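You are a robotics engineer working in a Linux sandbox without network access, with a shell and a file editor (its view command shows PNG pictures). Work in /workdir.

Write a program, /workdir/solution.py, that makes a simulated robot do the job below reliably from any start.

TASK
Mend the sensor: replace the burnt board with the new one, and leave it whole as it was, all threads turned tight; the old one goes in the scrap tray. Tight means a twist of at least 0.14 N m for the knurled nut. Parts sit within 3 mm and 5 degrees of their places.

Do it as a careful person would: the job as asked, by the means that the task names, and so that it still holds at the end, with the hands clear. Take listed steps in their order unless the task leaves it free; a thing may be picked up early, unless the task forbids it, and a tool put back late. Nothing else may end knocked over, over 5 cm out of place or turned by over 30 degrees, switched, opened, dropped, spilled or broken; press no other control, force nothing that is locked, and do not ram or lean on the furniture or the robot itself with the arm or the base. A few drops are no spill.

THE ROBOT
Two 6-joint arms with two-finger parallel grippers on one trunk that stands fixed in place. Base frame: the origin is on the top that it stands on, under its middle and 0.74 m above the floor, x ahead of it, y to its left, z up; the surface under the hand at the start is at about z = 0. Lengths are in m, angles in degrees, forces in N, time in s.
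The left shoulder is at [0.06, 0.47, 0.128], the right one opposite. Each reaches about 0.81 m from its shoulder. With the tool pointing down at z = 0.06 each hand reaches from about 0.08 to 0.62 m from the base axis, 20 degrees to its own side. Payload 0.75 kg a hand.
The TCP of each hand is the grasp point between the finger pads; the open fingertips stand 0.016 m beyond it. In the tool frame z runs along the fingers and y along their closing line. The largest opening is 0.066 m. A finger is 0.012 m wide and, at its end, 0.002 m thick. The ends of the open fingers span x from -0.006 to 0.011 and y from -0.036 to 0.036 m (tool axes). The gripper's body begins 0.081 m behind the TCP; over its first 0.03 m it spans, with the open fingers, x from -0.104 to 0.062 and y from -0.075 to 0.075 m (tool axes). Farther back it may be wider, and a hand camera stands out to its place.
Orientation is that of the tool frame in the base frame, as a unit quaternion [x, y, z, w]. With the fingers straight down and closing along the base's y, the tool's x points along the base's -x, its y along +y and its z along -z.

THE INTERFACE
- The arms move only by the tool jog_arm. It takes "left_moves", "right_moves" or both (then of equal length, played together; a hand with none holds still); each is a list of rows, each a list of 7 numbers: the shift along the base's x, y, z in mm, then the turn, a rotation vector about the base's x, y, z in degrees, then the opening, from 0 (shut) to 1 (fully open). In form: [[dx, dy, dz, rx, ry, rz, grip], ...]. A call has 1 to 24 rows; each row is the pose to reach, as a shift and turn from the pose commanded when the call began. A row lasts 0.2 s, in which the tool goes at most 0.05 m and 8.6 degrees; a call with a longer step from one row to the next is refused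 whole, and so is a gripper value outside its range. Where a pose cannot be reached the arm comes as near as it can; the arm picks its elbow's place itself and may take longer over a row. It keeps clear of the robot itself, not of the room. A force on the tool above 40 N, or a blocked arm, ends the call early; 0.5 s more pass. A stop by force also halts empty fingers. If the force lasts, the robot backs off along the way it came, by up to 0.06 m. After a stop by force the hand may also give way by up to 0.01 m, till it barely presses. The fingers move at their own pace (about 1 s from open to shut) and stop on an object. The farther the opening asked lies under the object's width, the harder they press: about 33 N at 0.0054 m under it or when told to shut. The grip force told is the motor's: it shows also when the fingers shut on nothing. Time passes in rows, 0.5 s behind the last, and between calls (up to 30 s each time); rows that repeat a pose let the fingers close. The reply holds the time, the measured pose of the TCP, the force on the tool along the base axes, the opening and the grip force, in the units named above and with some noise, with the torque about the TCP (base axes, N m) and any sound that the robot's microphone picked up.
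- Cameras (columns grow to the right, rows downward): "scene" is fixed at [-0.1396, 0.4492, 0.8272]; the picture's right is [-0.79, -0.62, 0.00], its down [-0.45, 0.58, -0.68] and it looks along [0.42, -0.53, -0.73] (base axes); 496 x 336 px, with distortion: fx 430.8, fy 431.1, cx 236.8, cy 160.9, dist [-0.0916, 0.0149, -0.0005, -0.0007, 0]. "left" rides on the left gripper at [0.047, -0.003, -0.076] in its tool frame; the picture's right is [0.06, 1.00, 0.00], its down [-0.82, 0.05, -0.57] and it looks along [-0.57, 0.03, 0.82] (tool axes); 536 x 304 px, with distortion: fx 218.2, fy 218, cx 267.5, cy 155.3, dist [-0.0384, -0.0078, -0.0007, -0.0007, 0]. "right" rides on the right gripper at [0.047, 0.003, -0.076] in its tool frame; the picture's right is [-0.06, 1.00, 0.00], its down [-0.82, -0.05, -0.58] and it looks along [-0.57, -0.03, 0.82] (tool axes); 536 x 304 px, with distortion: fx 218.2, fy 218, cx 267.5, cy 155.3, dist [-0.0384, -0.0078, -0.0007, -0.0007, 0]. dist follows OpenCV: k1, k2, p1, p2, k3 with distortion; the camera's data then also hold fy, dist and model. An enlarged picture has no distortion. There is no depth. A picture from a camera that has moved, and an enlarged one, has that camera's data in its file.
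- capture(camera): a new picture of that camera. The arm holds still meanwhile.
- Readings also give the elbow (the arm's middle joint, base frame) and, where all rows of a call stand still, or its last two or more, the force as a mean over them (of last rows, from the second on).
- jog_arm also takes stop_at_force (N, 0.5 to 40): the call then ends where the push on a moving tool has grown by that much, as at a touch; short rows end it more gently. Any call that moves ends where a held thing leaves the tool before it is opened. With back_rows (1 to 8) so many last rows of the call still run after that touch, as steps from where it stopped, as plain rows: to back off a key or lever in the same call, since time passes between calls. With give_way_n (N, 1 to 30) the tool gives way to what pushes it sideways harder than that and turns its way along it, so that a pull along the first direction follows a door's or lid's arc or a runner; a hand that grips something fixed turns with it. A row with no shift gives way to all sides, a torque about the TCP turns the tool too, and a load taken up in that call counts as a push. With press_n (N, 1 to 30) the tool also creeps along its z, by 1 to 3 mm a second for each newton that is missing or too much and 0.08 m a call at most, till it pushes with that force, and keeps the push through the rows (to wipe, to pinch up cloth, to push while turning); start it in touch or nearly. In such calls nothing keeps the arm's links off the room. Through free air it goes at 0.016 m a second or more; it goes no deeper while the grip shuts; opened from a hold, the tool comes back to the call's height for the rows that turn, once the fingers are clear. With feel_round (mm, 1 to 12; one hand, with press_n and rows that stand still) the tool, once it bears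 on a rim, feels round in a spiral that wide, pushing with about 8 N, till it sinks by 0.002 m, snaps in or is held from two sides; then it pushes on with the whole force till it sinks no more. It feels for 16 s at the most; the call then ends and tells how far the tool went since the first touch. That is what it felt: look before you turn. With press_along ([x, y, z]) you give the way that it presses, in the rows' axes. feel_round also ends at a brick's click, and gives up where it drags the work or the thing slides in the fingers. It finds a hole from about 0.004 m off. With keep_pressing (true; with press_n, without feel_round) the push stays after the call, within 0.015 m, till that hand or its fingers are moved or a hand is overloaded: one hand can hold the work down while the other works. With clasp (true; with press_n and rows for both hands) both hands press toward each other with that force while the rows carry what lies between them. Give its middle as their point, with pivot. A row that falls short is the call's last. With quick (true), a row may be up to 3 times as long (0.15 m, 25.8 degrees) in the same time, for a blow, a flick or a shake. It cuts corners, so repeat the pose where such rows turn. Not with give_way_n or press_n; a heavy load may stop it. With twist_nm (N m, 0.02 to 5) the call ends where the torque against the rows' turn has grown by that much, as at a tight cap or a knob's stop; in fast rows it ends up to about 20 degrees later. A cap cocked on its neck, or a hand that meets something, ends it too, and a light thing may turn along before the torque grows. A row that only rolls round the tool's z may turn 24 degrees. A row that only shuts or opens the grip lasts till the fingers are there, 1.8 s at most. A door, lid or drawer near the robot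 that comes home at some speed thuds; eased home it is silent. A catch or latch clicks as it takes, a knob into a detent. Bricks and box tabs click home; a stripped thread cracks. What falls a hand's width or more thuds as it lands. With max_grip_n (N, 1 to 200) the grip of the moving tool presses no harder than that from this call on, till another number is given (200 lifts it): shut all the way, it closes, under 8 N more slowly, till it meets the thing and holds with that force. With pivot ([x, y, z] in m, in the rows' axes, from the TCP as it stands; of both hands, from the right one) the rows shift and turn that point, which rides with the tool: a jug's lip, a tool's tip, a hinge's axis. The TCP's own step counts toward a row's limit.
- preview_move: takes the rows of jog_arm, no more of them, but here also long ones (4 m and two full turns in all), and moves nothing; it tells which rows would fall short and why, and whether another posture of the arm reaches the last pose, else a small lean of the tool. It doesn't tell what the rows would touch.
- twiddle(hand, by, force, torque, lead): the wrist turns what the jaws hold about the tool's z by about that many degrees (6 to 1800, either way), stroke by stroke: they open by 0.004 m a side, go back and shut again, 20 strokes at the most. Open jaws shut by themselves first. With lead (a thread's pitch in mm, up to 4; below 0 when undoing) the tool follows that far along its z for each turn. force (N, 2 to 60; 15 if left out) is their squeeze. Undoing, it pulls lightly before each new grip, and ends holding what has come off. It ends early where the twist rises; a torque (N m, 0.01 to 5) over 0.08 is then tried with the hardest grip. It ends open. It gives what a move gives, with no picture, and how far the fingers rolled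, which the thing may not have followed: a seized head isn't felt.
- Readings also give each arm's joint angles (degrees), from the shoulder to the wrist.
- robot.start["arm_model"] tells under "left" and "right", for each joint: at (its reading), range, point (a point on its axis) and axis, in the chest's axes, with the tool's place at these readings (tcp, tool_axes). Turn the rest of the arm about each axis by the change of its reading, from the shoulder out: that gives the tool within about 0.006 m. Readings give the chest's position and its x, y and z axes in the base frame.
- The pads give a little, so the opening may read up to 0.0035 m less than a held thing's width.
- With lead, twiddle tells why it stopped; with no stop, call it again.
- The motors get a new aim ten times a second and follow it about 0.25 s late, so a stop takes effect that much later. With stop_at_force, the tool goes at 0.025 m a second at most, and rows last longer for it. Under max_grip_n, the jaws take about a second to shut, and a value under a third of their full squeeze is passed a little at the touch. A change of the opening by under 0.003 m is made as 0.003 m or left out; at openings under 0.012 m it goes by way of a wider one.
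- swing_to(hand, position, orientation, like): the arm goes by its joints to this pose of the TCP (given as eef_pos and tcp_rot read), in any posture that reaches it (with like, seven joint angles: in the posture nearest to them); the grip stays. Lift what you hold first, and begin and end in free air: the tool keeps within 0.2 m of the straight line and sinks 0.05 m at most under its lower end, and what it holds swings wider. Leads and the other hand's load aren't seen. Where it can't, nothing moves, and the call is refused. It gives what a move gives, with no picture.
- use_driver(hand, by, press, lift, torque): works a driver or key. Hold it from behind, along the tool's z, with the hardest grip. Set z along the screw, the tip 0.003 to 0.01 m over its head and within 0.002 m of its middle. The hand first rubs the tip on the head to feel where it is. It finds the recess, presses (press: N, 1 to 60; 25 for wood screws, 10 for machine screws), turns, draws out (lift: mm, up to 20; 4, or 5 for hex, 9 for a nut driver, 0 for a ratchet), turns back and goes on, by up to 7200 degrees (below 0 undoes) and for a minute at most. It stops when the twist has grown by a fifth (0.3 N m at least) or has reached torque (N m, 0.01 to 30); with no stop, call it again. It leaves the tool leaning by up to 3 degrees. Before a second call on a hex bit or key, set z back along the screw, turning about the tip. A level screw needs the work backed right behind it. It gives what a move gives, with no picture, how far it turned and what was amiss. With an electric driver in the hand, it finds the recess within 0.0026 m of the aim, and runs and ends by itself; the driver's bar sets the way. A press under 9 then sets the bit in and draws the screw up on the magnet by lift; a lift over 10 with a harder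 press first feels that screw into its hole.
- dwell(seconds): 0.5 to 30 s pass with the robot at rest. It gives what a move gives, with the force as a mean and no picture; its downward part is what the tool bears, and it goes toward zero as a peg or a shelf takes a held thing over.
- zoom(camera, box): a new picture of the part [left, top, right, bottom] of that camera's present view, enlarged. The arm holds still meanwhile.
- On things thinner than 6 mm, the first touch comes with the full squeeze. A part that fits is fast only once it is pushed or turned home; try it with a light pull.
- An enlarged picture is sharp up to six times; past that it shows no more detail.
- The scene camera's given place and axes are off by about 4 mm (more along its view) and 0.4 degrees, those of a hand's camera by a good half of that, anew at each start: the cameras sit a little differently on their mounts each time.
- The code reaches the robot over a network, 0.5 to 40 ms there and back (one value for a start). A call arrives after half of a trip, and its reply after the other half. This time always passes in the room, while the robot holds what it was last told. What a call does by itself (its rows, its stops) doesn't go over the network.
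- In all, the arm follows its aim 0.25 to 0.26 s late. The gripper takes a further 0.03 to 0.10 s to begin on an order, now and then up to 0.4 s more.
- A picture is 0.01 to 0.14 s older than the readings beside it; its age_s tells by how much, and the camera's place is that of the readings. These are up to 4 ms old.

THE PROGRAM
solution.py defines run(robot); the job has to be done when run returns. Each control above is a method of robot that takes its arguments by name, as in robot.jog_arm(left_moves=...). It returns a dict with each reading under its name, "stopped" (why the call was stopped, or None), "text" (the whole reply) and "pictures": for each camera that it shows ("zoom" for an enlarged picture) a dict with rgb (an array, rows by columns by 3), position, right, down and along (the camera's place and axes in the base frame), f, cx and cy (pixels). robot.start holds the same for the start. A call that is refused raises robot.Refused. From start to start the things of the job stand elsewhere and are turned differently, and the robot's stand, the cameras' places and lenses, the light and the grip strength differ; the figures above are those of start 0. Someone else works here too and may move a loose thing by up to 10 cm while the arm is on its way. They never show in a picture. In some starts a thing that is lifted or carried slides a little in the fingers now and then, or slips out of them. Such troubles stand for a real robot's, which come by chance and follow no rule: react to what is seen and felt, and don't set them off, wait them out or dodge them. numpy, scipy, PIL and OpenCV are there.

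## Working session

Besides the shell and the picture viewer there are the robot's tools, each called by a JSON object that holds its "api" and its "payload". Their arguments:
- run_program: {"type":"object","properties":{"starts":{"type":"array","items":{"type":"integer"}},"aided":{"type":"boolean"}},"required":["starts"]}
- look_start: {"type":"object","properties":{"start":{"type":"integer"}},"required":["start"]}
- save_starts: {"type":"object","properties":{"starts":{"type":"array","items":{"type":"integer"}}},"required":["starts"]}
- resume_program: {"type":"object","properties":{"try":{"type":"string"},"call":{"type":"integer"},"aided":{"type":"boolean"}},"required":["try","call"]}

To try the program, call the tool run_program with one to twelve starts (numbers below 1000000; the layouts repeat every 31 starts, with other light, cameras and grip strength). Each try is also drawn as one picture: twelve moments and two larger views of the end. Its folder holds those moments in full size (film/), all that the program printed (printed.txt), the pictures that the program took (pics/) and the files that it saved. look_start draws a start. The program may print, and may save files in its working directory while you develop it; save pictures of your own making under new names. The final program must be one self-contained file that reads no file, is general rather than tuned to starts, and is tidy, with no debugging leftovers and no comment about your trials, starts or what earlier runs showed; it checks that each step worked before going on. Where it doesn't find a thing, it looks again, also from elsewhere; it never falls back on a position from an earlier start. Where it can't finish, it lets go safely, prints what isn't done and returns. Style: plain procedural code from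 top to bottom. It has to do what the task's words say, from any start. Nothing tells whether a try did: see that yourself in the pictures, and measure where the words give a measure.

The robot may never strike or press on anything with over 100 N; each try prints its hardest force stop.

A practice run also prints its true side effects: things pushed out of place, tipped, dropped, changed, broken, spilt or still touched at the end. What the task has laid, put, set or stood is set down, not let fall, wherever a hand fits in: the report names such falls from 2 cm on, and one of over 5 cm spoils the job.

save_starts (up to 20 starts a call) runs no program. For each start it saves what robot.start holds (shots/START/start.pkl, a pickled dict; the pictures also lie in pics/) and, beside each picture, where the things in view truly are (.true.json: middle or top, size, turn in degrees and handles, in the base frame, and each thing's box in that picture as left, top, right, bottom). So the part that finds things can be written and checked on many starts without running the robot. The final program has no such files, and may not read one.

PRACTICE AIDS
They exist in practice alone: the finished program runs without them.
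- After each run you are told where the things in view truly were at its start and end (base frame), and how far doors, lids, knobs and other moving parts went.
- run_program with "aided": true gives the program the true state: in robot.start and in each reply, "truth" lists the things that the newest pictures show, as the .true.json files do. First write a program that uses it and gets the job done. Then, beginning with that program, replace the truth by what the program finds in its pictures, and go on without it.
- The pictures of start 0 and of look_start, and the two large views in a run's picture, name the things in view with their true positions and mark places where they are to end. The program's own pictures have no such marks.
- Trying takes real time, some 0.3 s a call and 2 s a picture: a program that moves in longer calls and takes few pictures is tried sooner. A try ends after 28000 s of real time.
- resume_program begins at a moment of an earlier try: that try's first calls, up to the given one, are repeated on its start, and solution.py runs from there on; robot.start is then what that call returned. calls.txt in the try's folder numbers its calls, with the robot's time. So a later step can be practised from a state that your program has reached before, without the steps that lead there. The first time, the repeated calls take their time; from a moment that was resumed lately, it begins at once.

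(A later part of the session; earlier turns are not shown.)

```bash
cd /workdir && cat src/10_geometry.py src/20_arm.py dev.py log.py lib.py
```

```text
"""Mends the gel touch sensor with two soft arms and their hand cameras.

The two knurled nuts and the four cover parts come off the studs and are laid on bare table. The burnt board
goes into the scrap tray, the new board and the cover go back on, and the nuts are turned tight.

Things are found by fitting their edges to pictures, and each arm learns the errors of its own readings from
such fits. Poses are 4 x 4 matrices in the base frame; lengths are in mm and angles in degrees.
"""
import cv2
import numpy as np
from numpy.linalg import inv, norm
from scipy import ndimage
from scipy.optimize import least_squares
from scipy.spatial.transform import Rotation


class Trouble(Exception):
    """A step that could not be brought about."""


class Slip(Trouble):
    """The held thing has left the fingers."""


# ---------------------------------------------------------------- poses

def pose(shift=(0, 0, 0), turn=(0, 0, 0)):
    T = np.eye(4)
    T[:3, :3] = Rotation.from_rotvec(np.array(turn, float), degrees=True).as_matrix()
    T[:3, 3] = shift
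    return T


def frame(axes, metres):
    """The pose with these three axes and this origin."""
    u, _, v = np.linalg.svd(np.array(axes, float).T)
    T = pose(np.array(metres) * 1000)
    T[:3, :3] = u @ v
    return T


def flat(x, y, z=0, yaw=0):
    return pose((x, y, z), (0, 0, yaw))


def turn_of(T):
    return Rotation.from_matrix(T[:3, :3]).as_rotvec(degrees=True)


def yaw_of(T):
    return np.degrees(np.arctan2(T[1, 0], T[0, 0]))


def tilt_of(T):
    return np.degrees(np.arccos(np.clip(T[2, 2], -1, 1)))


def levelled(T, z=None):
    return flat(T[0, 3], T[1, 3], T[2, 3] if z is None else z, yaw_of(T))


def raised(T, dz):
    return pose((0, 0, dz)) @ T


def gap(A, B):
    """Shift and turn that lead from pose A to pose B, in the common axes."""
    return np.r_[B[:3, 3] - A[:3, 3], turn_of(B @ inv(A))]


def apply(T, points):
    return np.asarray(points, float) @ T[:3, :3].T + T[:3, 3]


def wrap(angle, period=360):
    return (angle + period / 2) % period - period / 2


def box_distance(x, y, a, b, r=0):
    """Signed distance from a rectangle with half sides a and b and corner radius r."""
    u, v = abs(x) - a + r, abs(y) - b + r
    return np.hypot(np.maximum(u, 0), np.maximum(v, 0)) + np.minimum(np.maximum(u, v), 0) - r


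# ---------------------------------------------------------------- the arms

JOINTS = [0, 1, 3, 4, 5, 6]
SHOULDER = np.array([0, 1, 0, 0, 0, 0])
MARGINS = np.array([3, 3, 22, 3, 4, 3])  # kept from the ends of the joints' ranges
FRICTION = np.array([0.11, 0.65, 0.41, 0.16, 0.18, 0.17])  # how far a moving joint trails its order
YIELD = 0.0126  # degrees by which shoulder and elbow give, for each newton and each mm a degree of lever
OPENING = 66.0
TIP = 16.0  # from the TCP to the fingertips
DOWN = pose(turn=(180, 0, 0))


def new_arm(robot, side):
    start = robot.start
    model = start["arm_model"][side]
    chest = frame(start["chest axes"], start["chest position"])
    axes = np.array(model["axis"])[JOINTS] @ chest[:3, :3].T
    arm = dict(robot=robot, side=side, at=np.array(model["at"])[JOINTS],
               limits=np.array(model["range"])[JOINTS], axes=axes / norm(axes, axis=1)[:, None],
               points=apply(chest, np.array(model["point"])[JOINTS] * 1000),
               home=chest @ frame(model["tool_axes"], model["tcp"]), lens=start["pictures"][side],
               table=np.median(start["pictures"][side]["rgb"], (0, 1)), offset=np.zeros(6), opening=OPENING,
               views=[], held=None, resting=False, aligned=False, surveys=0)
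    read(arm, start)
    T = forward(arm, arm["q"])[0]
    arm["mount"] = inv(T) @ given_camera(arm["lens"])
    arm["order"] = solve(arm, flat(*T[:3, 3], 90 * round(yaw_of(T) / 90)) @ DOWN, arm["q"])
    arm["sag"] = arm["mean sag"] = arm["order"] - arm["q"]
    return arm


def forward(arm, q):
    """Tool pose and Jacobian at joint angles q."""
    T, points, axes = np.eye(4), [], []
    for point, axis, angle in zip(arm["points"], arm["axes"], np.radians(q - arm["at"])):
        points.append(T[:3, :3] @ point + T[:3, 3])
        axes.append(T[:3, :3] @ axis)
        step = np.eye(4)
        step[:3, :3] = cv2.Rodrigues(axis * angle)[0]
        step[:3, 3] = point - step[:3, :3] @ point
        T = T @ step
    T = T @ arm["home"]
    return T, np.vstack([np.radians(np.cross(axes, T[:3, 3] - np.array(points))).T, np.array(axes).T])


def solve(arm, goal, q):
    for _ in range(25):
        T, J = forward(arm, q)
        miss = gap(T, goal)
        if norm(miss) < 0.005:
            return q
        step = np.linalg.solve(J.T @ J + 1e-4 * np.eye(6), J.T @ miss)
        q = q + step * min(1, 15 / abs(step).max())
    return None


def joints_for(arm, goal):
    """The joint readings at which the tool truly has this pose; None if it is out of reach."""
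    q = arm["at"].copy()
    out = goal[:2, 3] - arm["points"][0, :2]
    was = arm["home"][:2, 3] - arm["points"][0, :2]
    swing = wrap(np.degrees(np.arctan2(out[1], out[0]) - np.arctan2(was[1], was[0])))
    q[0] += swing * np.sign(arm["axes"][0, 2])
    q[5] += wrap(yaw_of(goal) - yaw_of(arm["home"]) - swing) * np.sign(arm["axes"][5, 2])
    q = solve(arm, goal, q)
    if q is None:
        return None
    q = q - arm["offset"]
    q[5] = wrap(q[5])
    return q if np.all((q > arm["limits"][:, 0] + MARGINS) & (q < arm["limits"][:, 1] - MARGINS)) else None


def read(arm, reply):
    """Takes over a reply's readings; joint angles and TCP pose together are finer than either."""
    side = arm["side"]
    q = np.array(reply[side + "_joint angles"])[JOINTS]
    T, J = forward(arm, q)
    told = frame(Rotation.from_quat(reply[side + "_tcp_rot"]).as_matrix().T, reply[side + "_eef_pos"])
    arm["q"] = q + np.linalg.solve(J.T @ J + 4 * np.eye(6), J.T @ gap(T, told))
    arm["width"] = reply[side + "_grip_width"] * 1000
    arm["force"] = np.array(reply[side + "_wrist_force"])
    arm["reply"] = reply


def tool(arm):
    return forward(arm, arm["q"] + arm["offset"])[0]


def camera(arm):
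    return tool(arm) @ arm["mount"]


def slack(arm):
    """How far the order to each joint leads it; within FRICTION, the joint stays where it is."""
    return arm["order"] - arm["sag"] - arm["q"]


def play(arm, orders, opening=None, **options):
    """Gives the joints these orders in turn, as rows of jog_arm. Returns why it was stopped, if so."""
    opening = arm["opening"] = arm["opening"] if opening is None else opening
    path, last = [], arm["order"]
    for order in orders:
        change = gap(forward(arm, last)[0], forward(arm, order)[0])
        rolling = not np.any((order - last)[:5])
        count = int(abs(order - last)[5] / 23.5 if rolling else max(norm(change[:3]) / 45, norm(change[3:]) / 8)) + 1
        path += [last + (order - last) * (k + 1) / count for k in range(count)]
        last = order
    for first in range(0, len(path), 24):
        begin = forward(arm, arm["order"])[0]
        rows = [[*gap(begin, forward(arm, order)[0]).tolist(), opening / OPENING] for order in path[first:first + 24]]
        read(arm, arm["robot"].jog_arm(**{arm["side"] + "_moves": rows}, **options))
        stopped, held = arm["reply"]["stopped"], arm["held"]
        arm["order"] = path[first + len(rows) - 1]
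        if stopped or "out of reach" in arm["reply"]["text"]:
            stopped = stopped or ("out of reach" if abs(slack(arm)).max() > 5 else None)
            arm["order"] = arm["q"] + arm["mean sag"]
        if held and arm["width"] < held["width"] - 5:
            arm["held"] = None
            raise Slip("the %s slipped from the fingers" % held["name"])
        if stopped:
            return stopped
    return None


def learn_sag(arm, before):
    """After a move through free air, each joint that moved trails its order by its friction."""
    moved = arm["q"] - before
    lead = np.where(abs(moved) > 0.4, np.sign(moved) * FRICTION, np.clip(slack(arm), -1.5 * FRICTION, 1.5 * FRICTION))
    arm["sag"] = np.where((np.arange(6) < 3) | (abs(moved) > 1) | (abs(slack(arm)) > 0.5),
                          arm["order"] - arm["q"] - lead, arm["sag"])
    arm["mean sag"] = 0.9 * arm["mean sag"] + 0.1 * arm["sag"]


def go(arm, goal, step=35.0, opening=None, free=True, **options):
    """Takes the tool along a straight line to the goal, by so many mm a row, leading each joint by its friction."""
    begin, end = arm["q"], joints_for(arm, goal)
    if end is None:
        raise Trouble("a place is out of the %s arm's reach" % arm["side"])
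    origin = tool(arm)
    way = goal[:3, 3] - origin[:3, 3]
    swing = max(norm(turn_of(goal @ inv(origin))), abs(end - begin)[5] - abs(end - begin)[0])
    count = int(1.15 * max(norm(way) / step, swing / min(6.5, step / 3))) + 1
    path = [begin]
    for share in np.arange(1, count + 1) / count:
        share -= 0.15 * np.sin(2 * np.pi * share) / (2 * np.pi)
        q = begin + share * (end - begin) + arm["offset"]
        T = forward(arm, q)[0]
        T[:3, 3] = origin[:3, 3] + share * way
        straight = solve(arm, T, q)
        path.append((q if straight is None else straight) - arm["offset"])
    lead, orders = np.clip(slack(arm), -FRICTION, FRICTION), []
    for k in range(count):
        lead = np.where(abs(path[k + 1] - path[k]) > 0.03 / count, np.sign(path[k + 1] - path[k]) * FRICTION, lead)
        orders += [q + arm["sag"] + lead for q in (path[k:k + 2] if k == 0 and step < 20 else path[k + 1:k + 2])]
    stopped = play(arm, orders, opening, **options)
    if free and not stopped:
        learn_sag(arm, path[max(0, count - 3)] if count > 3 else begin)
    return stopped


def settle(arm, goal, within=0.5, height=1.0, lean=0.8, tries=12):
    """Creeps to the goal, leaving the finest part to the wrist. Tells whether it got there."""
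    scale = np.array([within, within, height, lean, lean, within])
    for attempt in range(tries + 1):
        T, J = forward(arm, arm["q"] + arm["offset"])
        miss = gap(T, goal) / scale
        there = max(norm(miss[:2]), abs(miss[2]), norm(miss[3:5]), abs(miss[5])) < 1
        if there or attempt == tries:
            return there
        J = J / scale[:, None]
        used = np.ones(6, bool)
        for _ in range(2):
            move = np.linalg.solve((J * used).T @ (J * used) + np.diag([8, 8, 8, 1, 1, 1]), (J * used).T @ miss)
            used = abs(move) > 0.05
        way, before = np.where(abs(move) > 0.03, np.sign(move), 0), arm["q"]
        if play(arm, [arm["order"] + move + way * np.maximum(0.8 * FRICTION - way * slack(arm), 0)]):
            return False
        learn_sag(arm, before)


def swung_up(arm, goal, height):
    """The pose at this height over the goal from which the shoulder alone brings the tool there."""
    q = solve(arm, goal, arm["q"] + arm["offset"])
    if q is None:
        raise Trouble("a place is out of the %s arm's reach" % arm["side"])
    return forward(arm, q + SHOULDER * height / forward(arm, q)[1][2, 1])[0]


def swing_down(arm, level):
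    """Lowers the tool by the shoulder alone: its way then doesn't depend on when the other joints break loose."""
    sink = -forward(arm, arm["q"])[1][2, 1]
    begin = arm["order"] + SHOULDER * (np.sign(sink) * FRICTION - slack(arm))
    for _ in range(2):
        depth = tool(arm)[2, 3] - level
        if depth > 2:
            play(arm, [begin + SHOULDER * share * depth / sink for share in np.linspace(0, 1, 5)])
            begin = arm["order"]


def relax(arm):
    """Takes the strain off the joints, so that they don't creep."""
    play(arm, [arm["q"] + arm["sag"]])


def bear_down(arm, force):
    """Has shoulder and elbow press the tool down with about this force beyond their friction."""
    lever = -forward(arm, arm["q"])[1][2] * (0, 1, 1, 0, 0, 0)
    play(arm, [arm["q"] + arm["sag"] + np.sign(lever) * FRICTION + YIELD * force * lever])


def set_fingers(arm, opening, **options):
    play(arm, [arm["order"]] * 2, opening, **options)


def wrist(arm, q=None):
    """The wrist's roll; above zero is anticlockwise seen from above."""
    return (arm["q"] if q is None else q)[5] * np.sign(arm["axes"][5, 2])


def with_wrist(arm, goal, angle):
    """The goal, turned about the tool's axis so that the wrist has this roll."""
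    reachable = [(turn, q) for turn in (0, 90) for q in [joints_for(arm, goal @ flat(0, 0, 0, turn))] if q is not None]
    if not reachable:
        raise Trouble("a place is out of the %s arm's reach" % arm["side"])
    return goal @ flat(0, 0, 0, reachable[0][0] + wrist(arm, reachable[0][1]) - angle)


def roll(arm, angle, opening, step=23.0, **options):
    """Sets the fingers, then rolls the wrist alone by this angle."""
    count = int(abs(angle) / step) + 1
    change = np.array([0, 0, 0, 0, 0, angle * np.sign(arm["axes"][5, 2])])
    return play(arm, [arm["order"] + change * k / count for k in range(count + 1)], opening, **options)


import pickle,time
np.set_printoptions(precision=2,suppress=True,linewidth=220)
class Rec:
    def __init__(s,r):
        s.r=r;s.start=r.start;s.Refused=r.Refused;s.n=0;s.t=0;s.f=open('rec.pkl','wb');s.truth=r.start.get('truth');s.dump('start',{},r.start)
    def dump(s,name,kw,rep):
        if isinstance(rep,dict):
            rep=dict(rep);rep['pictures']={k:dict(v,rgb=cv2.imencode('.png',v['rgb'])[1]) for k,v in rep.get('pictures',{}).items()}
        pickle.dump((name,kw,rep),s.f);s.f.flush()
    def __getattr__(s,name):
        def call(**kw):
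            s.n+=1
            try: rep=getattr(s.r,name)(**kw)
            except s.Refused as e:
                s.dump(name,kw,str(e));raise
            s.dump(name,kw,rep)
            if rep.get('truth'): s.truth=rep['truth']
            s.t=rep.get('time_s',s.t)
            return rep
        return call
def show(arm,tag='',goal=None):
    T=tool(arm);r=arm['reply'];h=arm['side']
    print('[%d]'%arm['robot'].n,tag,'t%.0f'%r['time_s'],T[:3,3].round(1) if goal is None else gap(goal,T).round(1),'sl',slack(arm).round(1),'F',arm['force'].round(),'Tz',r[h+'_torque'][2],'w%.1f'%arm['width'],r[h+'_gripper_force'],r['stopped'] or '')
def extra(arm):
    print('   ',[l for l in arm['reply']['text'].split('\n') if not l.startswith(('left','right','chest','time_s'))])
def truth(robot,*names):
    print('    true',*[(t['name'].split()[-1],[round(1000*c) for c in t['centre']],t['yaw'],t['tilt']) for t in robot.truth if t['name'] in names])
def keep(name,*things):
    pickle.dump([{k:v for k,v in t.items() if k!='robot'} if isinstance(t,dict) else t for t in things],open(name+'.pkl','wb'))
def restore(robot,path):
    things=pickle.load(open('/workdir/runs/'+path+'.pkl','rb'))
    for t in things:
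        if isinstance(t,dict) and 'side' in t: t['robot']=robot
    return things

LOG=open('log.txt','w');JOB={}
def log(*a):
    r=JOB.get('robot');print('[%d %.0f]'%(r.n,r.t) if r else '',*a,file=LOG,flush=True)
def f1(v): return '('+' '.join('%.1f'%x for x in v)+')'
TN={'sensor':'sensor base','new board':'board','window':'acrylic window','bezel':'sensor bezel','near nut':'knurled nut','far nut':'knurled nut'}
def tru(name):
    return [(round(1000*t['centre'][0]),round(1000*t['centre'][1]),round(1000*t['foot_top_z'][0]),t['yaw'],t['tilt']) for t in (JOB['robot'].truth or []) if t['name']==TN.get(name,name)]
def wrapf(name,after=None,before=None):
    f=globals()[name]
    def g(*a,**k):
        if before: before(*a,**k)
        r=f(*a,**k)
        if after: after(r,*a,**k)
        return r
    globals()[name]=g
def st(arm): return 'F%s Tz%.2f w%.1f %s'%(f1(arm['force']),arm['reply'][arm['side']+'_torque'][2],arm['width'],(arm['reply']['stopped'] or '')[:90])
QUIET=[0,0];PROBE=False
def rec_after(r,picture,guess,thing,spread):
    if not QUIET[0] and not QUIET[1]: log('   rec %.2f n%d'%(r['score'],r['points']),f1(gap(np.eye(4),inv(guess)@r['pose'])),'tilt %.1f'%tilt_of(r['pose']))
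wrapf('fit',rec_after)
wrapf('watch_nut',lambda r,job,arm,name:log(' watch',name,r is not None,'%.1f'%job['on'].get(name,0),f1([*job['places']['sensor'][:3,3],yaw_of(job['places']['sensor'])]),tru('sensor'),[t[2] for t in tru(name)]))
wrapf('glance',lambda r,job,arm,name:log(' glanced',name))
wrapf('pull_off',lambda r,job,arm,name:log(' pulled',r))
def q_on(*a,**k): QUIET[0]=1
def q_off(r,*a,**k):
    QUIET[0]=0
    if r: log('   cand',[('%.2f'%s,f1(P[:2,3])) for s,P in r])
wrapf('candidates',q_off,q_on)
wrapf('locate',lambda r,job,arm,name,**k:log(' located',arm['side'],name,f1([*r[:3,3],yaw_of(r)]),tru(name),{n:round(z,1) for n,z in job['on'].items() if 'nut' in n} if name=='sensor' else '',len(job['on'])))
def go_after(r,arm,goal,step=35,opening=None,free=True,**k):
    e=gap(goal,tool(arm))
    if not free or r or norm(e[:3])>6: log('  go z%.0f'%(goal[2,3]-TIP),f1(e),st(arm))
wrapf('go',go_after)
wrapf('settle',lambda r,arm,goal,*a,**k:log('  settle',r,f1(gap(goal,tool(arm)))) if (len(a)<4 or a[3]>0) else None)
wrapf('roll',lambda r,arm,angle,opening,*a,**k:log('  roll %d'%angle,'wr%.0f sl%.1f'%(wrist(arm),slack(arm)[5]),f1(tool(arm)[:3,3]),st(arm)) if opening==0 or r else None)
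wrapf('shut_on',lambda r,arm,name:log('  shut',name,f1(tool(arm)[:3,3]),st(arm)))
wrapf('measure_grasp',lambda r,arm:log('  grasp',r,f1(gap(np.eye(4),DOWN@arm['held']['grasp'])),tru(arm['held']['name']),tru('sensor')))
wrapf('free_spot',lambda r,job,arms,name,**k:log(' spot',name,f1([*r[:2,3],yaw_of(r)])))
wrapf('learn_arm',lambda r,job,arm,name:log(' learned',arm['side'],name,f1(arm['offset']),f1(job['places'][name][:3,3]),tru(name)))
wrapf('find_mount',lambda r,arm:log(' mount',r))
_persist=persist;SKIP=[0]
def persist(job,step,name,*d):
    JOB.update(job);k=JOB.get('k',0);JOB['k']=k+1
    if k<SKIP[0] or ONLY and k not in ONLY: return
    log('STEP',k,step.__name__,name,*d)
    arms=[{a:v for a,v in arm.items() if a!='robot'} for arm in job['arms']]
    pickle.dump((k,dict(job,robot=None,arms=arms,arm=[a is job['arm'] for a in job['arms']].index(True))),open('job%d_%d.pkl'%(k,job['robot'].n),'wb'))
    _persist(job,step,name,*d)
_print=print
def print(*a,**k):
    if 'file' not in k: log('PRINT',*a)
    _print(*a,**k)
_run=run
def run(robot):
    robot=Rec(robot)
    if RESUME:
        k,job=pickle.load(open('/workdir/runs/'+RESUME,'rb'));job['robot']=robot
        for a in job['arms']: a['robot']=robot;a.setdefault('surveys',1)
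        job['arm']=job['arms'][job['arm']];job.setdefault('misses',0);job.setdefault('form',{});job.setdefault('fallen',None);globals()['new_job']=lambda r:job;SKIP[0]=k
    _run(robot);log('END')
wrapf('swing_down',lambda r,arm,d:log('  swing %.1f'%d,f1(tool(arm)[:3,3]),st(arm)),lambda arm,d:log('  from',f1(tool(arm)[:3,3])))
wrapf('confirm_askew',lambda r,job,arm,name,P:log(' askew',name,r and f1([*r[0][:3,3],*turn_of(inv(levelled(r[0]))@r[0])[:2]]),tru(name)))

wrapf('draw_clear',lambda r,job,arm,name,P:log(' drew',name,f1(P[:3,3]),f1(job['places'][name][:3,3])))
wrapf('come_down',None,lambda arm,goal,opening:log('  down',f1(goal[:3,3]),'open %.0f'%opening))
wrapf('seated',lambda r,job,arm,name:log(' seated',name,r,'%.1f'%job['on'].get(name,0)))
_mend=mend
def mend(job):
    try: _mend(job)
    except Exception:
        import traceback;log(traceback.format_exc());raise

def bf_on(picture,guesses,forms,spread): QUIET[1]=len(forms)>2
def bf_off(r,picture,guesses,forms,spread):
    if QUIET[1]: QUIET[1]=0;log('   nutfit',r['form']['tipped'],end='') if 0 else log('   rec %.2f n%d'%(r['score'],r['points']),f1(r['pose'][:3,3]-guesses[0][:3,3]),'yaw %.0f'%yaw_of(r['pose']),'tipped',r['form']['tipped'])
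wrapf('best_fit',bf_off,bf_on)
wrapf('turn_over',lambda r,job,arm,name,P:log(' turned over',name))
wrapf('stud_depth',lambda r,job,arm,name:log('  depth %.1f'%r))
import glob
exec(''.join(open(f).read() for f in sorted(glob.glob('/workdir/src/[1-8]*.py'))))
np.set_printoptions(precision=2,suppress=True,linewidth=220)
class Fake:
    def __init__(s,start): s.start=start
def ik(arm,C,q):
    q=q.copy()
    for _ in range(30):
        T,J=forward(arm,q);m=gap(T,C);st=np.linalg.solve(J.T@J+1e-4*np.eye(6),J.T@m);q+=st*min(1,15/abs(st).max())
    return q
import pickle,rr
from mont import mont
def pictures_of(run,state,first=None):
    arm=pickle.load(open('/workdir/runs/'+state+'.pkl','rb'))[0]
    out={}
    for k,(n,kw,rep) in enumerate(rr.load(run)):
        if isinstance(rep,str): continue
        if arm['side']+'_eef_pos' in rep: read(arm,rep)
        if n in('zoom','capture'):
            p=rr.pic(rep);p.update(pose=camera(arm),q=arm['q'],mount=arm['mount'],width=arm['width'],held=None,tool=tool(arm),truth=rep.get('truth'));out[k]=p
    return arm,out
def overlay(pic,T,shape,scale=2,color=(255,0,255)):
    im=cv2.resize(pic['rgb'],None,fx=scale,fy=scale,interpolation=cv2.INTER_CUBIC)
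    p,t=edges(pic,T,shape)
    for u,v in (project(pic,apply(T,p))+0.5)*scale-0.5: cv2.circle(im,(int(round(u)),int(round(v))),0,color,-1)
    return im
def topview(pic,T,z,a=55,b=32,s=10):
    X,Y=np.meshgrid(np.arange(-a,a,1/s),np.arange(-b,b,1/s))
    im=sample(pic['rgb'],project(pic,apply(T,np.stack([X,Y,0*X+z],-1))))
    for x in range(-50,51,10): 
        for y in range(-30,31,5): cv2.drawMarker(im,(int((x+a)*s),int((y+b)*s)),(255,0,255),cv2.MARKER_CROSS,5)
    return im
def job_of(run,k=1):
    f=sorted(glob.glob('/workdir/runs/%s/job%d_*.pkl'%(run,k)))[0]
    return pickle.load(open(f,'rb'))[1]
def pics_of(run,k=1,job=None):
    job=job or job_of(run,k);out={}
    for n,(name,kw,rep) in enumerate(rr.load(run)):
        if isinstance(rep,str): continue
        for arm in job['arms']:
            if arm['side']+'_eef_pos' in rep: read(arm,rep)
        if name in('zoom','capture'):
            arm=job['arms'][kw['camera']=='right']
            p=rr.pic(rep);p.update(pose=camera(arm),q=arm['q'],mount=arm['mount'],width=arm['width'],held=None,tool=tool(arm),truth=rep.get('truth'),table=arm['table'],side=arm['side']);out[n]=p
    return job,out
def shrunk(p,k):
    q={a:b for a,b in p.items() if a not in('maps','colours')}
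    q['rgb']=cv2.resize(p['rgb'],None,fx=k,fy=k,interpolation=cv2.INTER_AREA);q['f']=p['f']*k;q['cx']=(p['cx']+.5)*k-.5;q['cy']=(p['cy']+.5)*k-.5
    if 'fy' in q:q['fy']=p['fy']*k
    return q
```

```bash
cd /workdir && cat src/40_parts.py; sed -n 150,309p src/30_vision.py
```

```text
# ---------------------------------------------------------------- the things of the job

STUD_X, STUD_TOP, BASE_TOP, NUT_SEAT, NUT_LOOSE, TRAY_FLOOR = 38.0, 82.0, 20.0, 67.0, 73.0, 4.0
HOLES = [(3.55, 3.55, 3.55, STUD_X), (3.55, 3.55, 3.55, -STUD_X)]


def kind(shape, colour, patches, **more):
    """colour: hue, its tolerance, and the ranges of saturation and brightness against the table, at the patches.
    A glossy thing has a second such colour, its glare."""
    x, y, z = patches
    return dict(shape=shape, colour=colour, half=(shape[0]["a"], shape[0]["b"]), top=shape[0]["high"],
                patches=np.array([(i * u, j * y, z) for u in x for i in (1, -1) for j in (1, -1)], float), **more)


def plate(half, corner, thick, seat, depth, colour, opening=(), extra=(), **more):
    """A part of the stack; depth is how far above its underside the fingertips take it."""
    return kind([prism(48, half, corner, 0, thick, holes=HOLES + list(opening)), *extra], colour,
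                ((29, 42), 16, thick), seat=seat, x=0, depth=depth, **more)


def nut_kind(tip, middle, **more):
    """The nut with its top tipped toward x by this angle, and the middle of its knurled body at this height."""
    lay, bore = pose((0, 0, middle), (0, tip, 0)) @ flat(0, 0, -7.5), [(3.2, 3.2, 3.2, 0)]
    shape = [prism(9.9, 9.9, 9.9, 2, 13, holes=bore, lay=lay)]
    if tip:
        shape.append(prism(6.5, 6.5, 6.5, 0, 2, holes=bore, lay=lay))
    return kind(shape, (175, 180, 0, 0.3, -1.4, 1), ((4.5,), 4.5, 13), seat=NUT_LOOSE, depth=3, crisp=0.75,
                tipped=tip, middle=middle) | more


NUT = nut_kind(0, 7.5)
NUT_FORMS = [NUT, nut_kind(180, 5.5, crisp=0.69), nut_kind(90, 9.9, turns=range(0, 360, 45))]
KINDS = {
    "base": kind([prism(62, 42, 2, 4.5, BASE_TOP, fillet=2)], (175, 50, 0.05, 0.35, -1.5, -0.1),
                 ((25, 55), 35, BASE_TOP)),
    "burnt board": plate(25, 1, 9, 20, 2.5, (315, 35, 0.15, 0.7, -1.5, 0.3), glare=(260, 55, 0.05, 0.2, -0.8, 0.35)),
    "new board": plate(25, 1, 9, 20, 2.5, (233, 25, 0.22, 0.9, -1.5, 0.4)),
    "lamp frame": plate(22, 1, 14, 29, 5, (180, 180, 0, 0.2, -0.35, 1), [(22, 15, 0, 0)]),
    "window": plate(25, 1, 8, 43, 2, (188, 45, 0.07, 0.36, -0.5, 0.8), crisp=0.7),
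    "gel carrier": plate(22, 1, 8, 51, 2.5, (0, 25, 0.3, 1.5, -1.2, 0.6),
                         extra=[prism(20, 13.5, 3, 8, 19, fillet=2, rims=())]),
    "bezel": plate(25, 4, 8, 59, 2, (185, 20, 0.4, 1.5, -1.8, 0.6), [(22, 15.2, 0, 0)]),
    "near nut": dict(NUT, x=STUD_X),
    "far nut": dict(NUT, x=-STUD_X),
    "scrap tray": kind([prism(75, 50, 8, 0, 25, holes=[(72, 47, 5, 0)], rims=(1,))], (30, 18, 0.35, 1.2, -1.6, 0.4),
                       ((25, 60), 36, 12)),
}
COVER = ["lamp frame", "window", "gel carrier", "bezel"]
NUTS = ["near nut", "far nut"]
PARTS = ["burnt board", "new board"] + COVER + NUTS
FALLEN = {name: NUT_FORMS if name in NUTS else [KINDS[name]] for name in PARTS}
FALLEN["window"] = [dict(KINDS["window"], shape=[prism(48, 25, 1, 0, 8, fillet=0.2)])]  # only its outline shows


def sensor_kind(on):
    """The base with these parts and nuts on it, each at its height."""
    shape, face = list(KINDS["base"]["shape"]), KINDS["base"]
    stack = sorted((name for name in on if name not in NUTS), key=on.get)
    for name in stack:
        face = KINDS[name]
        blocks = lifted(face["shape"], face["seat"])
        if name != stack[-1]:
            blocks = [prism(s["a"], s["b"], s["r"], s["low"], s["high"], fillet=s["fillet"], rims=()) for s in blocks]
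        shape += blocks
    for name in NUTS:
        x = KINDS[name]["x"]
        if name in on:
            shape += lifted(NUT["shape"], on[name], x)
        else:
            shape.append(prism(2.9, 2.9, 2.9, BASE_TOP, STUD_TOP - 1, x, rims=(1,)))
    seat = face.get("seat", 0)
    return dict(face, shape=shape, patches=face["patches"] + (0, 0, seat), top=face["top"] + seat, crisp=1,
                box=(62, 42, STUD_TOP))


def box_of(thing):
    return thing.get("box", (*thing["half"], thing["top"]))


def corners(T, thing, margin):
    a, b, top = box_of(thing)
    a, b = max(a + margin, 38), max(b + margin, 38)
    return apply(T, [(i * a, j * b, z) for i in (1, -1) for j in (1, -1) for z in (0, top)])


# ---------------------------------------------------------------- finding them in a picture

GRID = np.stack([*np.meshgrid(np.arange(0, 500, 5.0), np.arange(-480, 485, 5.0)), np.zeros((193, 100))], -1)
# How a fallen part may lie: its height, and its lean sideways and lengthways.
ASKEW = [(0, 0, 0), (12, 25, 0), (12, -25, 0), (25, 42, 0), (25, -42, 0), (10, 0, 12), (10, 0, -12), (28, 0, 32),
         (28, 0, -32), (65, 0, 20), (65, 0, -20), (18, 0, 0), (42, 0, 0), (66, 0, 0)]


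def table_in(picture):
    """Where the cells of GRID lie in the picture, and which of them it shows."""
    seen = apply(inv(picture["pose"]), GRID)
    pixels = project(picture, seen)
    ahead = (seen[..., 2] > 0) & (norm(seen, axis=-1) < 600)
    return pixels, ahead & inside(picture, pixels, 2) & ~behind_hand(picture, seen)


def overview(job, arm):
    """A whole picture; the table's colour in it becomes the measure for all other colours."""
    picture = take(arm)
    pixels, shown = table_in(picture)
    shown &= (GRID[..., 0] > 60) & (GRID[..., 0] < 400)
    if (shown & job["bare"]).sum() > 300:
        shown &= job["bare"]
    if shown.sum() > 300:
        picture["table"] = arm["table"] = np.median(sample(picture["rgb"], pixels)[shown], 0)
    return picture


def colours(picture):
    """Hue, saturation and brightness of each pixel, against the table's colour."""
    if "colours" not in picture:
        change = np.log((cv2.blur(picture["rgb"], (3, 3)) + 8.0) / (picture["table"] + 8.0))
        u, v = change @ (1, 0, -1) / np.sqrt(2), change @ (1, -2, 1) / np.sqrt(6)
        layers = [np.degrees(np.arctan2(v, u)), np.hypot(u, v), change.mean(2)]
        picture["colours"] = np.dstack(layers).astype(np.float32)
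    return picture["colours"]


def likeness(picture, poses, thing):
    """For each pose (camera frame), the share of the thing's patches that have its colour."""
    h, s, b = colours(picture).transpose(2, 0, 1)
    fits = np.zeros(h.shape, bool)
    for hue, tolerance, pale, rich, dark, bright in (thing[key] for key in ("colour", "glare") if key in thing):
        fits |= (abs(wrap(h - hue)) <= tolerance) & (s >= pale) & (s <= rich) & (b >= dark) & (b <= bright)
    pixels = project(picture, thing["patches"] @ poses[:, :3, :3].transpose(0, 2, 1) + poses[:, None, :3, 3])
    u, v = np.round(pixels).astype(int).clip(0, (fits.shape[1] - 1, fits.shape[0] - 1)).transpose(2, 0, 1)
    return np.where(inside(picture, pixels), fits[v, u], 0.3).mean(1)


def fit(picture, guess, thing, spread):
    """Fits the thing's edges near the guess. Knurled and clear rims are never crisp; the score allows for that."""
    turn = {0: 0.05, 90: 15, 180: 0.05}.get(thing.get("tipped"), spread[5])
    found = match(picture, guess, thing["shape"], (*spread[:5], turn))
    return dict(found, score=found["score"] / thing.get("crisp", 1), form=thing)


def best_fit(picture, poses, things, spread):
    fits = [fit(picture, guess @ flat(0, 0, 0, turn), thing, spread)
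            for guess in poses for thing in things for turn in thing.get("turns", [0])]
    return max(fits, key=lambda found: found["score"])


def stood(found, point=None):
    """The pose that was found, made level about this point of the thing."""
    point = pose(found["middle"] if point is None else point)
    return levelled(found["pose"] @ point) @ inv(point)


def candidates(picture, thing, fell_at=None, possible=lambda P: True):
    """Where in a whole picture the thing may be: (score, pose), the best first.
    It is taken to stand on the table or, if it fell, to lie near that place in one of the ways of ASKEW."""
    a, b = thing["half"]
    rim, normals = outline(a, b, a if a == b else 0, a / 4)
    points, tangents = np.c_[rim, np.full(len(rim), thing["top"])], np.c_[-normals[:, 1], normals[:, 0], 0 * rim[:, 0]]
    seen = apply(inv(picture["pose"]), GRID + (0, 0, thing["top"]))
    shown = inside(picture, project(picture, seen)) & (seen[..., 2] > 0) & (norm(seen, axis=-1) < 560)
    ways, spread, count, least = ASKEW[:1], (4, 4, 5, 2.5, 2.5, 5), 4, 0.45
    if fell_at is not None:
        shown &= norm(GRID[..., :2] - fell_at[:2, 3], axis=-1) < 170
        ways, spread, count, least = ASKEW, (4, 4, 8, 6, 6, 5), 10, 0.8
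        if a == b:
            ways, spread, count, least = [way for way in ASKEW if not any(way[1:])], (4, 4, 8, 1, 1, 5), 6, 0.7
    trials = []
    for height, *lean in ways:
        for yaw in range(0, 1 if a == b else 180, 10):
            places = np.tile(flat(0, 0, height, yaw) @ pose(turn=(*lean, 0)), (shown.sum(), 1, 1))
            places[:, :2, 3] = GRID[shown][:, :2]
            poses = inv(picture["pose"]) @ places
            alike = likeness(picture, poses, thing)
            keep = np.flatnonzero(alike > least)
            scores = support(picture, poses[keep], points, tangents, 4) * alike[keep]
            trials += [(scores[k], places[keep[k]]) for k in np.argsort(-scores)[:40] if scores[k] > 0.25]
    tried, results = [], []
    for score, place in sorted(trials, key=lambda trial: -trial[0]):
        mark = apply(place, (0, 0, 120))  # tells poses apart by place and by lean
        if len(tried) < count and all(norm(mark - other) > b for other in tried) and possible(place):
            tried.append(mark)
            found = fit(picture, place, thing, spread)
            alike = min(1, likeness(picture, found["seen"][None], thing)[0] / (least + 0.15))
            whole = len(edges(dict(picture, width=200), found["seen"], thing["shape"])[0]) + 1
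            merit = found["score"] * alike * np.sqrt(found["points"] / whole) * (0.6 + 0.4 * score)
            results.append((merit, levelled(found["pose"], 0) if fell_at is None else found["pose"]))
    return sorted(((merit, P) for merit, P in results if merit > 0.3 and possible(P)), key=lambda result: -result[0])


def chart(job, picture):
    """Enters the bare table that a whole picture shows into the map, and what it sees there from straight above."""
    pixels, shown = table_in(picture)
    image = cv2.GaussianBlur(np.log(picture["rgb"].astype(np.float32) + 8), (0, 0), 1.2)
    uneven = cv2.morphologyEx(image, cv2.MORPH_GRADIENT, np.ones((3, 3))).max(2)
    _, saturation, brightness = sample(colours(picture), pixels).transpose(2, 0, 1)
    bare = shown & (saturation < 0.07) & (brightness > -0.7) & (sample(uneven, pixels) < 0.07)
    steep = norm(GRID[..., :2] - picture["pose"][:2, 3], axis=-1) < 0.9 * picture["pose"][2, 3]
    tips = project(picture, apply(inv(picture["mount"]), (10, 0, TIP)))
    job["bare"] = np.where(shown & steep & (pixels[..., 1] < tips[1] - 8), bare, job["bare"] | bare)




def edge_maps(rgb, blur):
    """For twelve directions, how surely an edge of that direction runs through or near each pixel."""
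    image = cv2.GaussianBlur(100 * np.log(rgb.astype(np.float32) + 25), (0, 0), 1.0)
    gx, gy = cv2.Sobel(image, cv2.CV_32F, 1, 0) / 8, cv2.Sobel(image, cv2.CV_32F, 0, 1) / 8
    xx, xy, yy = (gx * gx).sum(2), (gx * gy).sum(2), (gy * gy).sum(2)
    grain = max(0.4, float(np.sqrt(np.median(xx + yy))))
    disc = cv2.getStructuringElement(cv2.MORPH_ELLIPSE, (2 * int(blur / 2) + 1,) * 2)
    maps = []
    for angle in np.arange(12) * np.pi / 12:
        c, s = float(np.cos(angle)), float(np.sin(angle))
        power = np.maximum(c * c * xx + 2 * c * s * xy + s * s * yy, 0)
        sure = (power / (xx + yy + 1e-6)) ** 6 * np.clip((np.sqrt(power) / grain - 1.5) / 4, 0, 1)
        maps.append(cv2.GaussianBlur(cv2.dilate(sure, disc), (0, 0), blur / 2) if blur > 1 else sure)
    return np.array(maps)


def support(picture, poses, points, tangents, blur=1):
    """For each pose (camera frame), the share of the edge points that the picture bears out."""
    cache = picture.setdefault("maps", {})
    if blur not in cache:
        cache[blur] = edge_maps(picture["rgb"], blur)
    maps, turns = cache[blur], poses[:, :3, :3].transpose(0, 2, 1).astype(np.float32)
    seen = points.astype(np.float32) @ turns + poses[:, None, :3, 3].astype(np.float32)
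    pixels = project(picture, seen)
    way = project(picture, seen + 0.5 * tangents.astype(np.float32) @ turns) - pixels
    direction = np.round(np.arctan2(-way[..., 0], way[..., 1]) * 12 / np.pi).astype(int) % 12
    u = np.round(pixels[..., 0]).astype(int).clip(0, maps.shape[2] - 1)
    v = np.round(pixels[..., 1]).astype(int).clip(0, maps.shape[1] - 1)
    return np.where(inside(picture, pixels), maps[direction, v, u], 0.15).mean(1)


def varied(T, changes, middle):
    """T with each of the changes (shift, turn) made in its own axes, about the point middle."""
    steps = np.tile(np.eye(4), (len(changes), 1, 1))
    steps[:, :3, :3] = Rotation.from_rotvec(changes[:, 3:], degrees=True).as_matrix()
    steps[:, :3, 3] = changes[:, :3] + middle - steps[:, :3, :3] @ middle
    return T @ steps


def search(picture, T, edges_at, spread, middle, count=900):
    """The best of many poses round T, sought from coarse to fine."""
    random = np.random.default_rng(0)
    changes = random.normal(size=(count, 6)) * spread
    changes[0] = 0
    reach = picture["f"] * (max(spread[:3]) + 0.5 * max(spread[3:])) / norm(apply(T, middle))
    best = T
    for blur in [b for b in (10, 6, 4) if b < 0.9 * reach] + [2, 1]:
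        points, tangents = edges_at(best)
        if len(points) < 12:
            break
        thin = slice(None, None, max(1, len(points) // 160))
        for _ in range(2):
            scores = support(picture, varied(T, changes, middle), points[thin], tangents[thin], blur)
            elite = changes[np.argsort(-scores)[:count // 30]]
            best = varied(T, elite[:1], middle)[0]
            scatter = 0.3 * np.cov(elite.T) + np.diag((0.03 * spread) ** 2)
            changes = elite[random.integers(len(elite), size=count)]
            changes = changes + random.multivariate_normal(np.zeros(6), scatter, count)
            changes[0] = elite[0]
    return best


def refine(picture, T, edges_at, expected, spread, middle):
    """Moves T till its edges lie on the picture's. Also returns the information that they give."""
    image, steps = picture["rgb"].astype(np.float32), np.arange(-4.5, 4.6, 0.5)
    information = np.zeros((6, 6))
    for _ in range(2):
        points, tangents = edges_at(T)
        if len(points) < 12:
            break
        pixels = project(picture, apply(T, points))
        way = project(picture, apply(T, points + 0.1 * tangents)) - pixels
        way /= norm(way, axis=1)[:, None] + 1e-9
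        across = np.c_[way[:, 1], -way[:, 0]]
        line = pixels[:, None] + steps[None, :, None] * across[:, None]
        profile = sum(sample(image, line + k * way[:, None]) for k in (-1.5, -0.5, 0.5, 1.5)) / 4
        slope = 2 * norm(ndimage.gaussian_filter1d(profile, 1.3, axis=1, order=1), axis=2)
        left, peak, right = slope[:, 2:-4], slope[:, 3:-3], slope[:, 4:-2]
        place = steps[3:-3] + 0.25 * np.clip((left - right) / np.minimum(left - 2 * peak + right, -1e-6), -1, 1)
        worth = (((peak >= left) & (peak > right)) * np.clip((peak - 2.5) / 12, 0, 1)
                 * np.sqrt(peak / (peak.max(1, keepdims=True) + 1e-6)))
        for width in (1.5, 1.1, 0.8, 0.6, 0.6):
            tried = varied(T, np.vstack([np.zeros(6), 0.01 * np.eye(6)]), middle)
            shifts = np.array([((project(picture, apply(U, points)) - pixels) * across).sum(1) for U in tried])
            J, misses = (shifts[1:] - shifts[0]).T / 0.01, place - shifts[0][:, None]
            weights = worth / (1 + (misses / width) ** 2) ** 2
            chosen = np.arange(len(points)), weights.argmax(1)
            information = J.T @ (J * weights[chosen][:, None])
            pull = gap(pose(middle), inv(T) @ expected @ pose(middle)) / spread ** 2
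            pull += J.T @ (weights[chosen] * misses[chosen])
            change = np.linalg.solve(information + np.diag(spread ** -2.0), pull)
            T = varied(T, change[None], middle)[0]
    return T, information


def match(picture, guess, shape, spread, edges_at=None):
    """Fits a shape near its guessed pose in the room: its pose, and how well the picture bears it out."""
    edges_at = edges_at or (lambda T: edges(picture, T, shape))
    middle = np.array([0, 0, max(s["high"] for s in shape) * 0.8 if shape else 0])
    expected, spread = inv(picture["pose"]) @ guess, np.array(spread, float)
    T, information = refine(picture, search(picture, expected, edges_at, spread, middle), edges_at,
                            expected, spread, middle)
    points, tangents = edges_at(T)
    score = support(picture, T[None], points, tangents)[0] if len(points) >= 12 else 0.0
    return dict(pose=picture["pose"] @ T, score=float(score), seen=T, information=information, middle=middle,
                points=len(points))


# ---------------------------------------------------------------- the arm's own errors

def finger_edges(width):
    """The outline of both fingertips as the hand's camera sees it, in the tool's frame."""
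    points, tangents = [], []
    for sign in (1, -1):
        for begin, end in (((8.0, 0, TIP), (-1.0, 0, TIP)), ((-1.6, 0, TIP - 1), (-3.8, 0, TIP - 18)),
                           ((8.8, 1.7, TIP - 1.5), (12.2, 9.3, TIP - 18))):
            begin, end = (np.multiply(np.add(p, (0, width / 2, 0)), (1, sign, 1)) for p in (begin, end))
            points.append(np.linspace(begin, end, 20))
            tangents.append(np.tile((end - begin) / norm(end - begin), (20, 1)))
    return np.vstack(points), np.vstack(tangents)


def find_mount(arm):
    """Corrects the camera's place on the hand by where it sees the open fingertips."""
    tips = [(x, y, z) for x in (-10, 10) for y in (-45, 45) for z in (TIP, -5)]
    picture = take(arm, apply(tool(arm), tips))
    found = match(picture, tool(arm), [], (2.5, 2.5, 2.5, 0.1, 0.1, 0.1), lambda T: finger_edges(arm["width"]))
    if found["score"] > 0.6:
        arm["mount"] = inv(found["seen"])
    return found["score"] > 0.6


def calibrate(arm, picture, found):
    """Adds a view of the thing, which stands level on the table, and fits the joints' offsets to all views."""
    doubt = inv(found["information"] + 1e-4 * np.eye(6)) + np.diag(np.array([0.25, 0.25, 0.4, 0.15, 0.15, 0.1]) ** 2)
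    views = arm["views"]
    views.append(dict(q=picture["q"], seen=found["seen"] @ pose(found["middle"]),
                      weight=np.linalg.cholesky(inv(doubt)).T))

    def places(x):
        mount = arm["mount"] @ pose(turn=x[6:9])
        return [forward(arm, view["q"] + x[:6])[0] @ mount @ view["seen"] for view in views]

    def misfit(x):
        terms = [x[:6] / 3.0, x[6:9] / 0.15,
                 (forward(arm, views[0]["q"] + x[:6])[0] - forward(arm, views[0]["q"])[0])[:3, 3] / 6.0]
        for view, place in zip(views, places(x)):
            terms.append(view["weight"] @ gap(np.eye(4), inv(place) @ flat(x[9], x[10], found["middle"][2], x[11])))
        return np.concatenate(terms)

    begin = np.r_[arm["offset"], np.zeros(3)]
    latest = places(begin)[-1]
    best = least_squares(misfit, np.r_[begin, latest[:2, 3], yaw_of(latest)], loss="soft_l1", f_scale=1.5, max_nfev=25,
                         x_scale="jac", ftol=1e-4)
    arm["offset"] = best.x[:6]
    return forward(arm, picture["q"] + arm["offset"])[0] @ arm["mount"] @ found["seen"]
```

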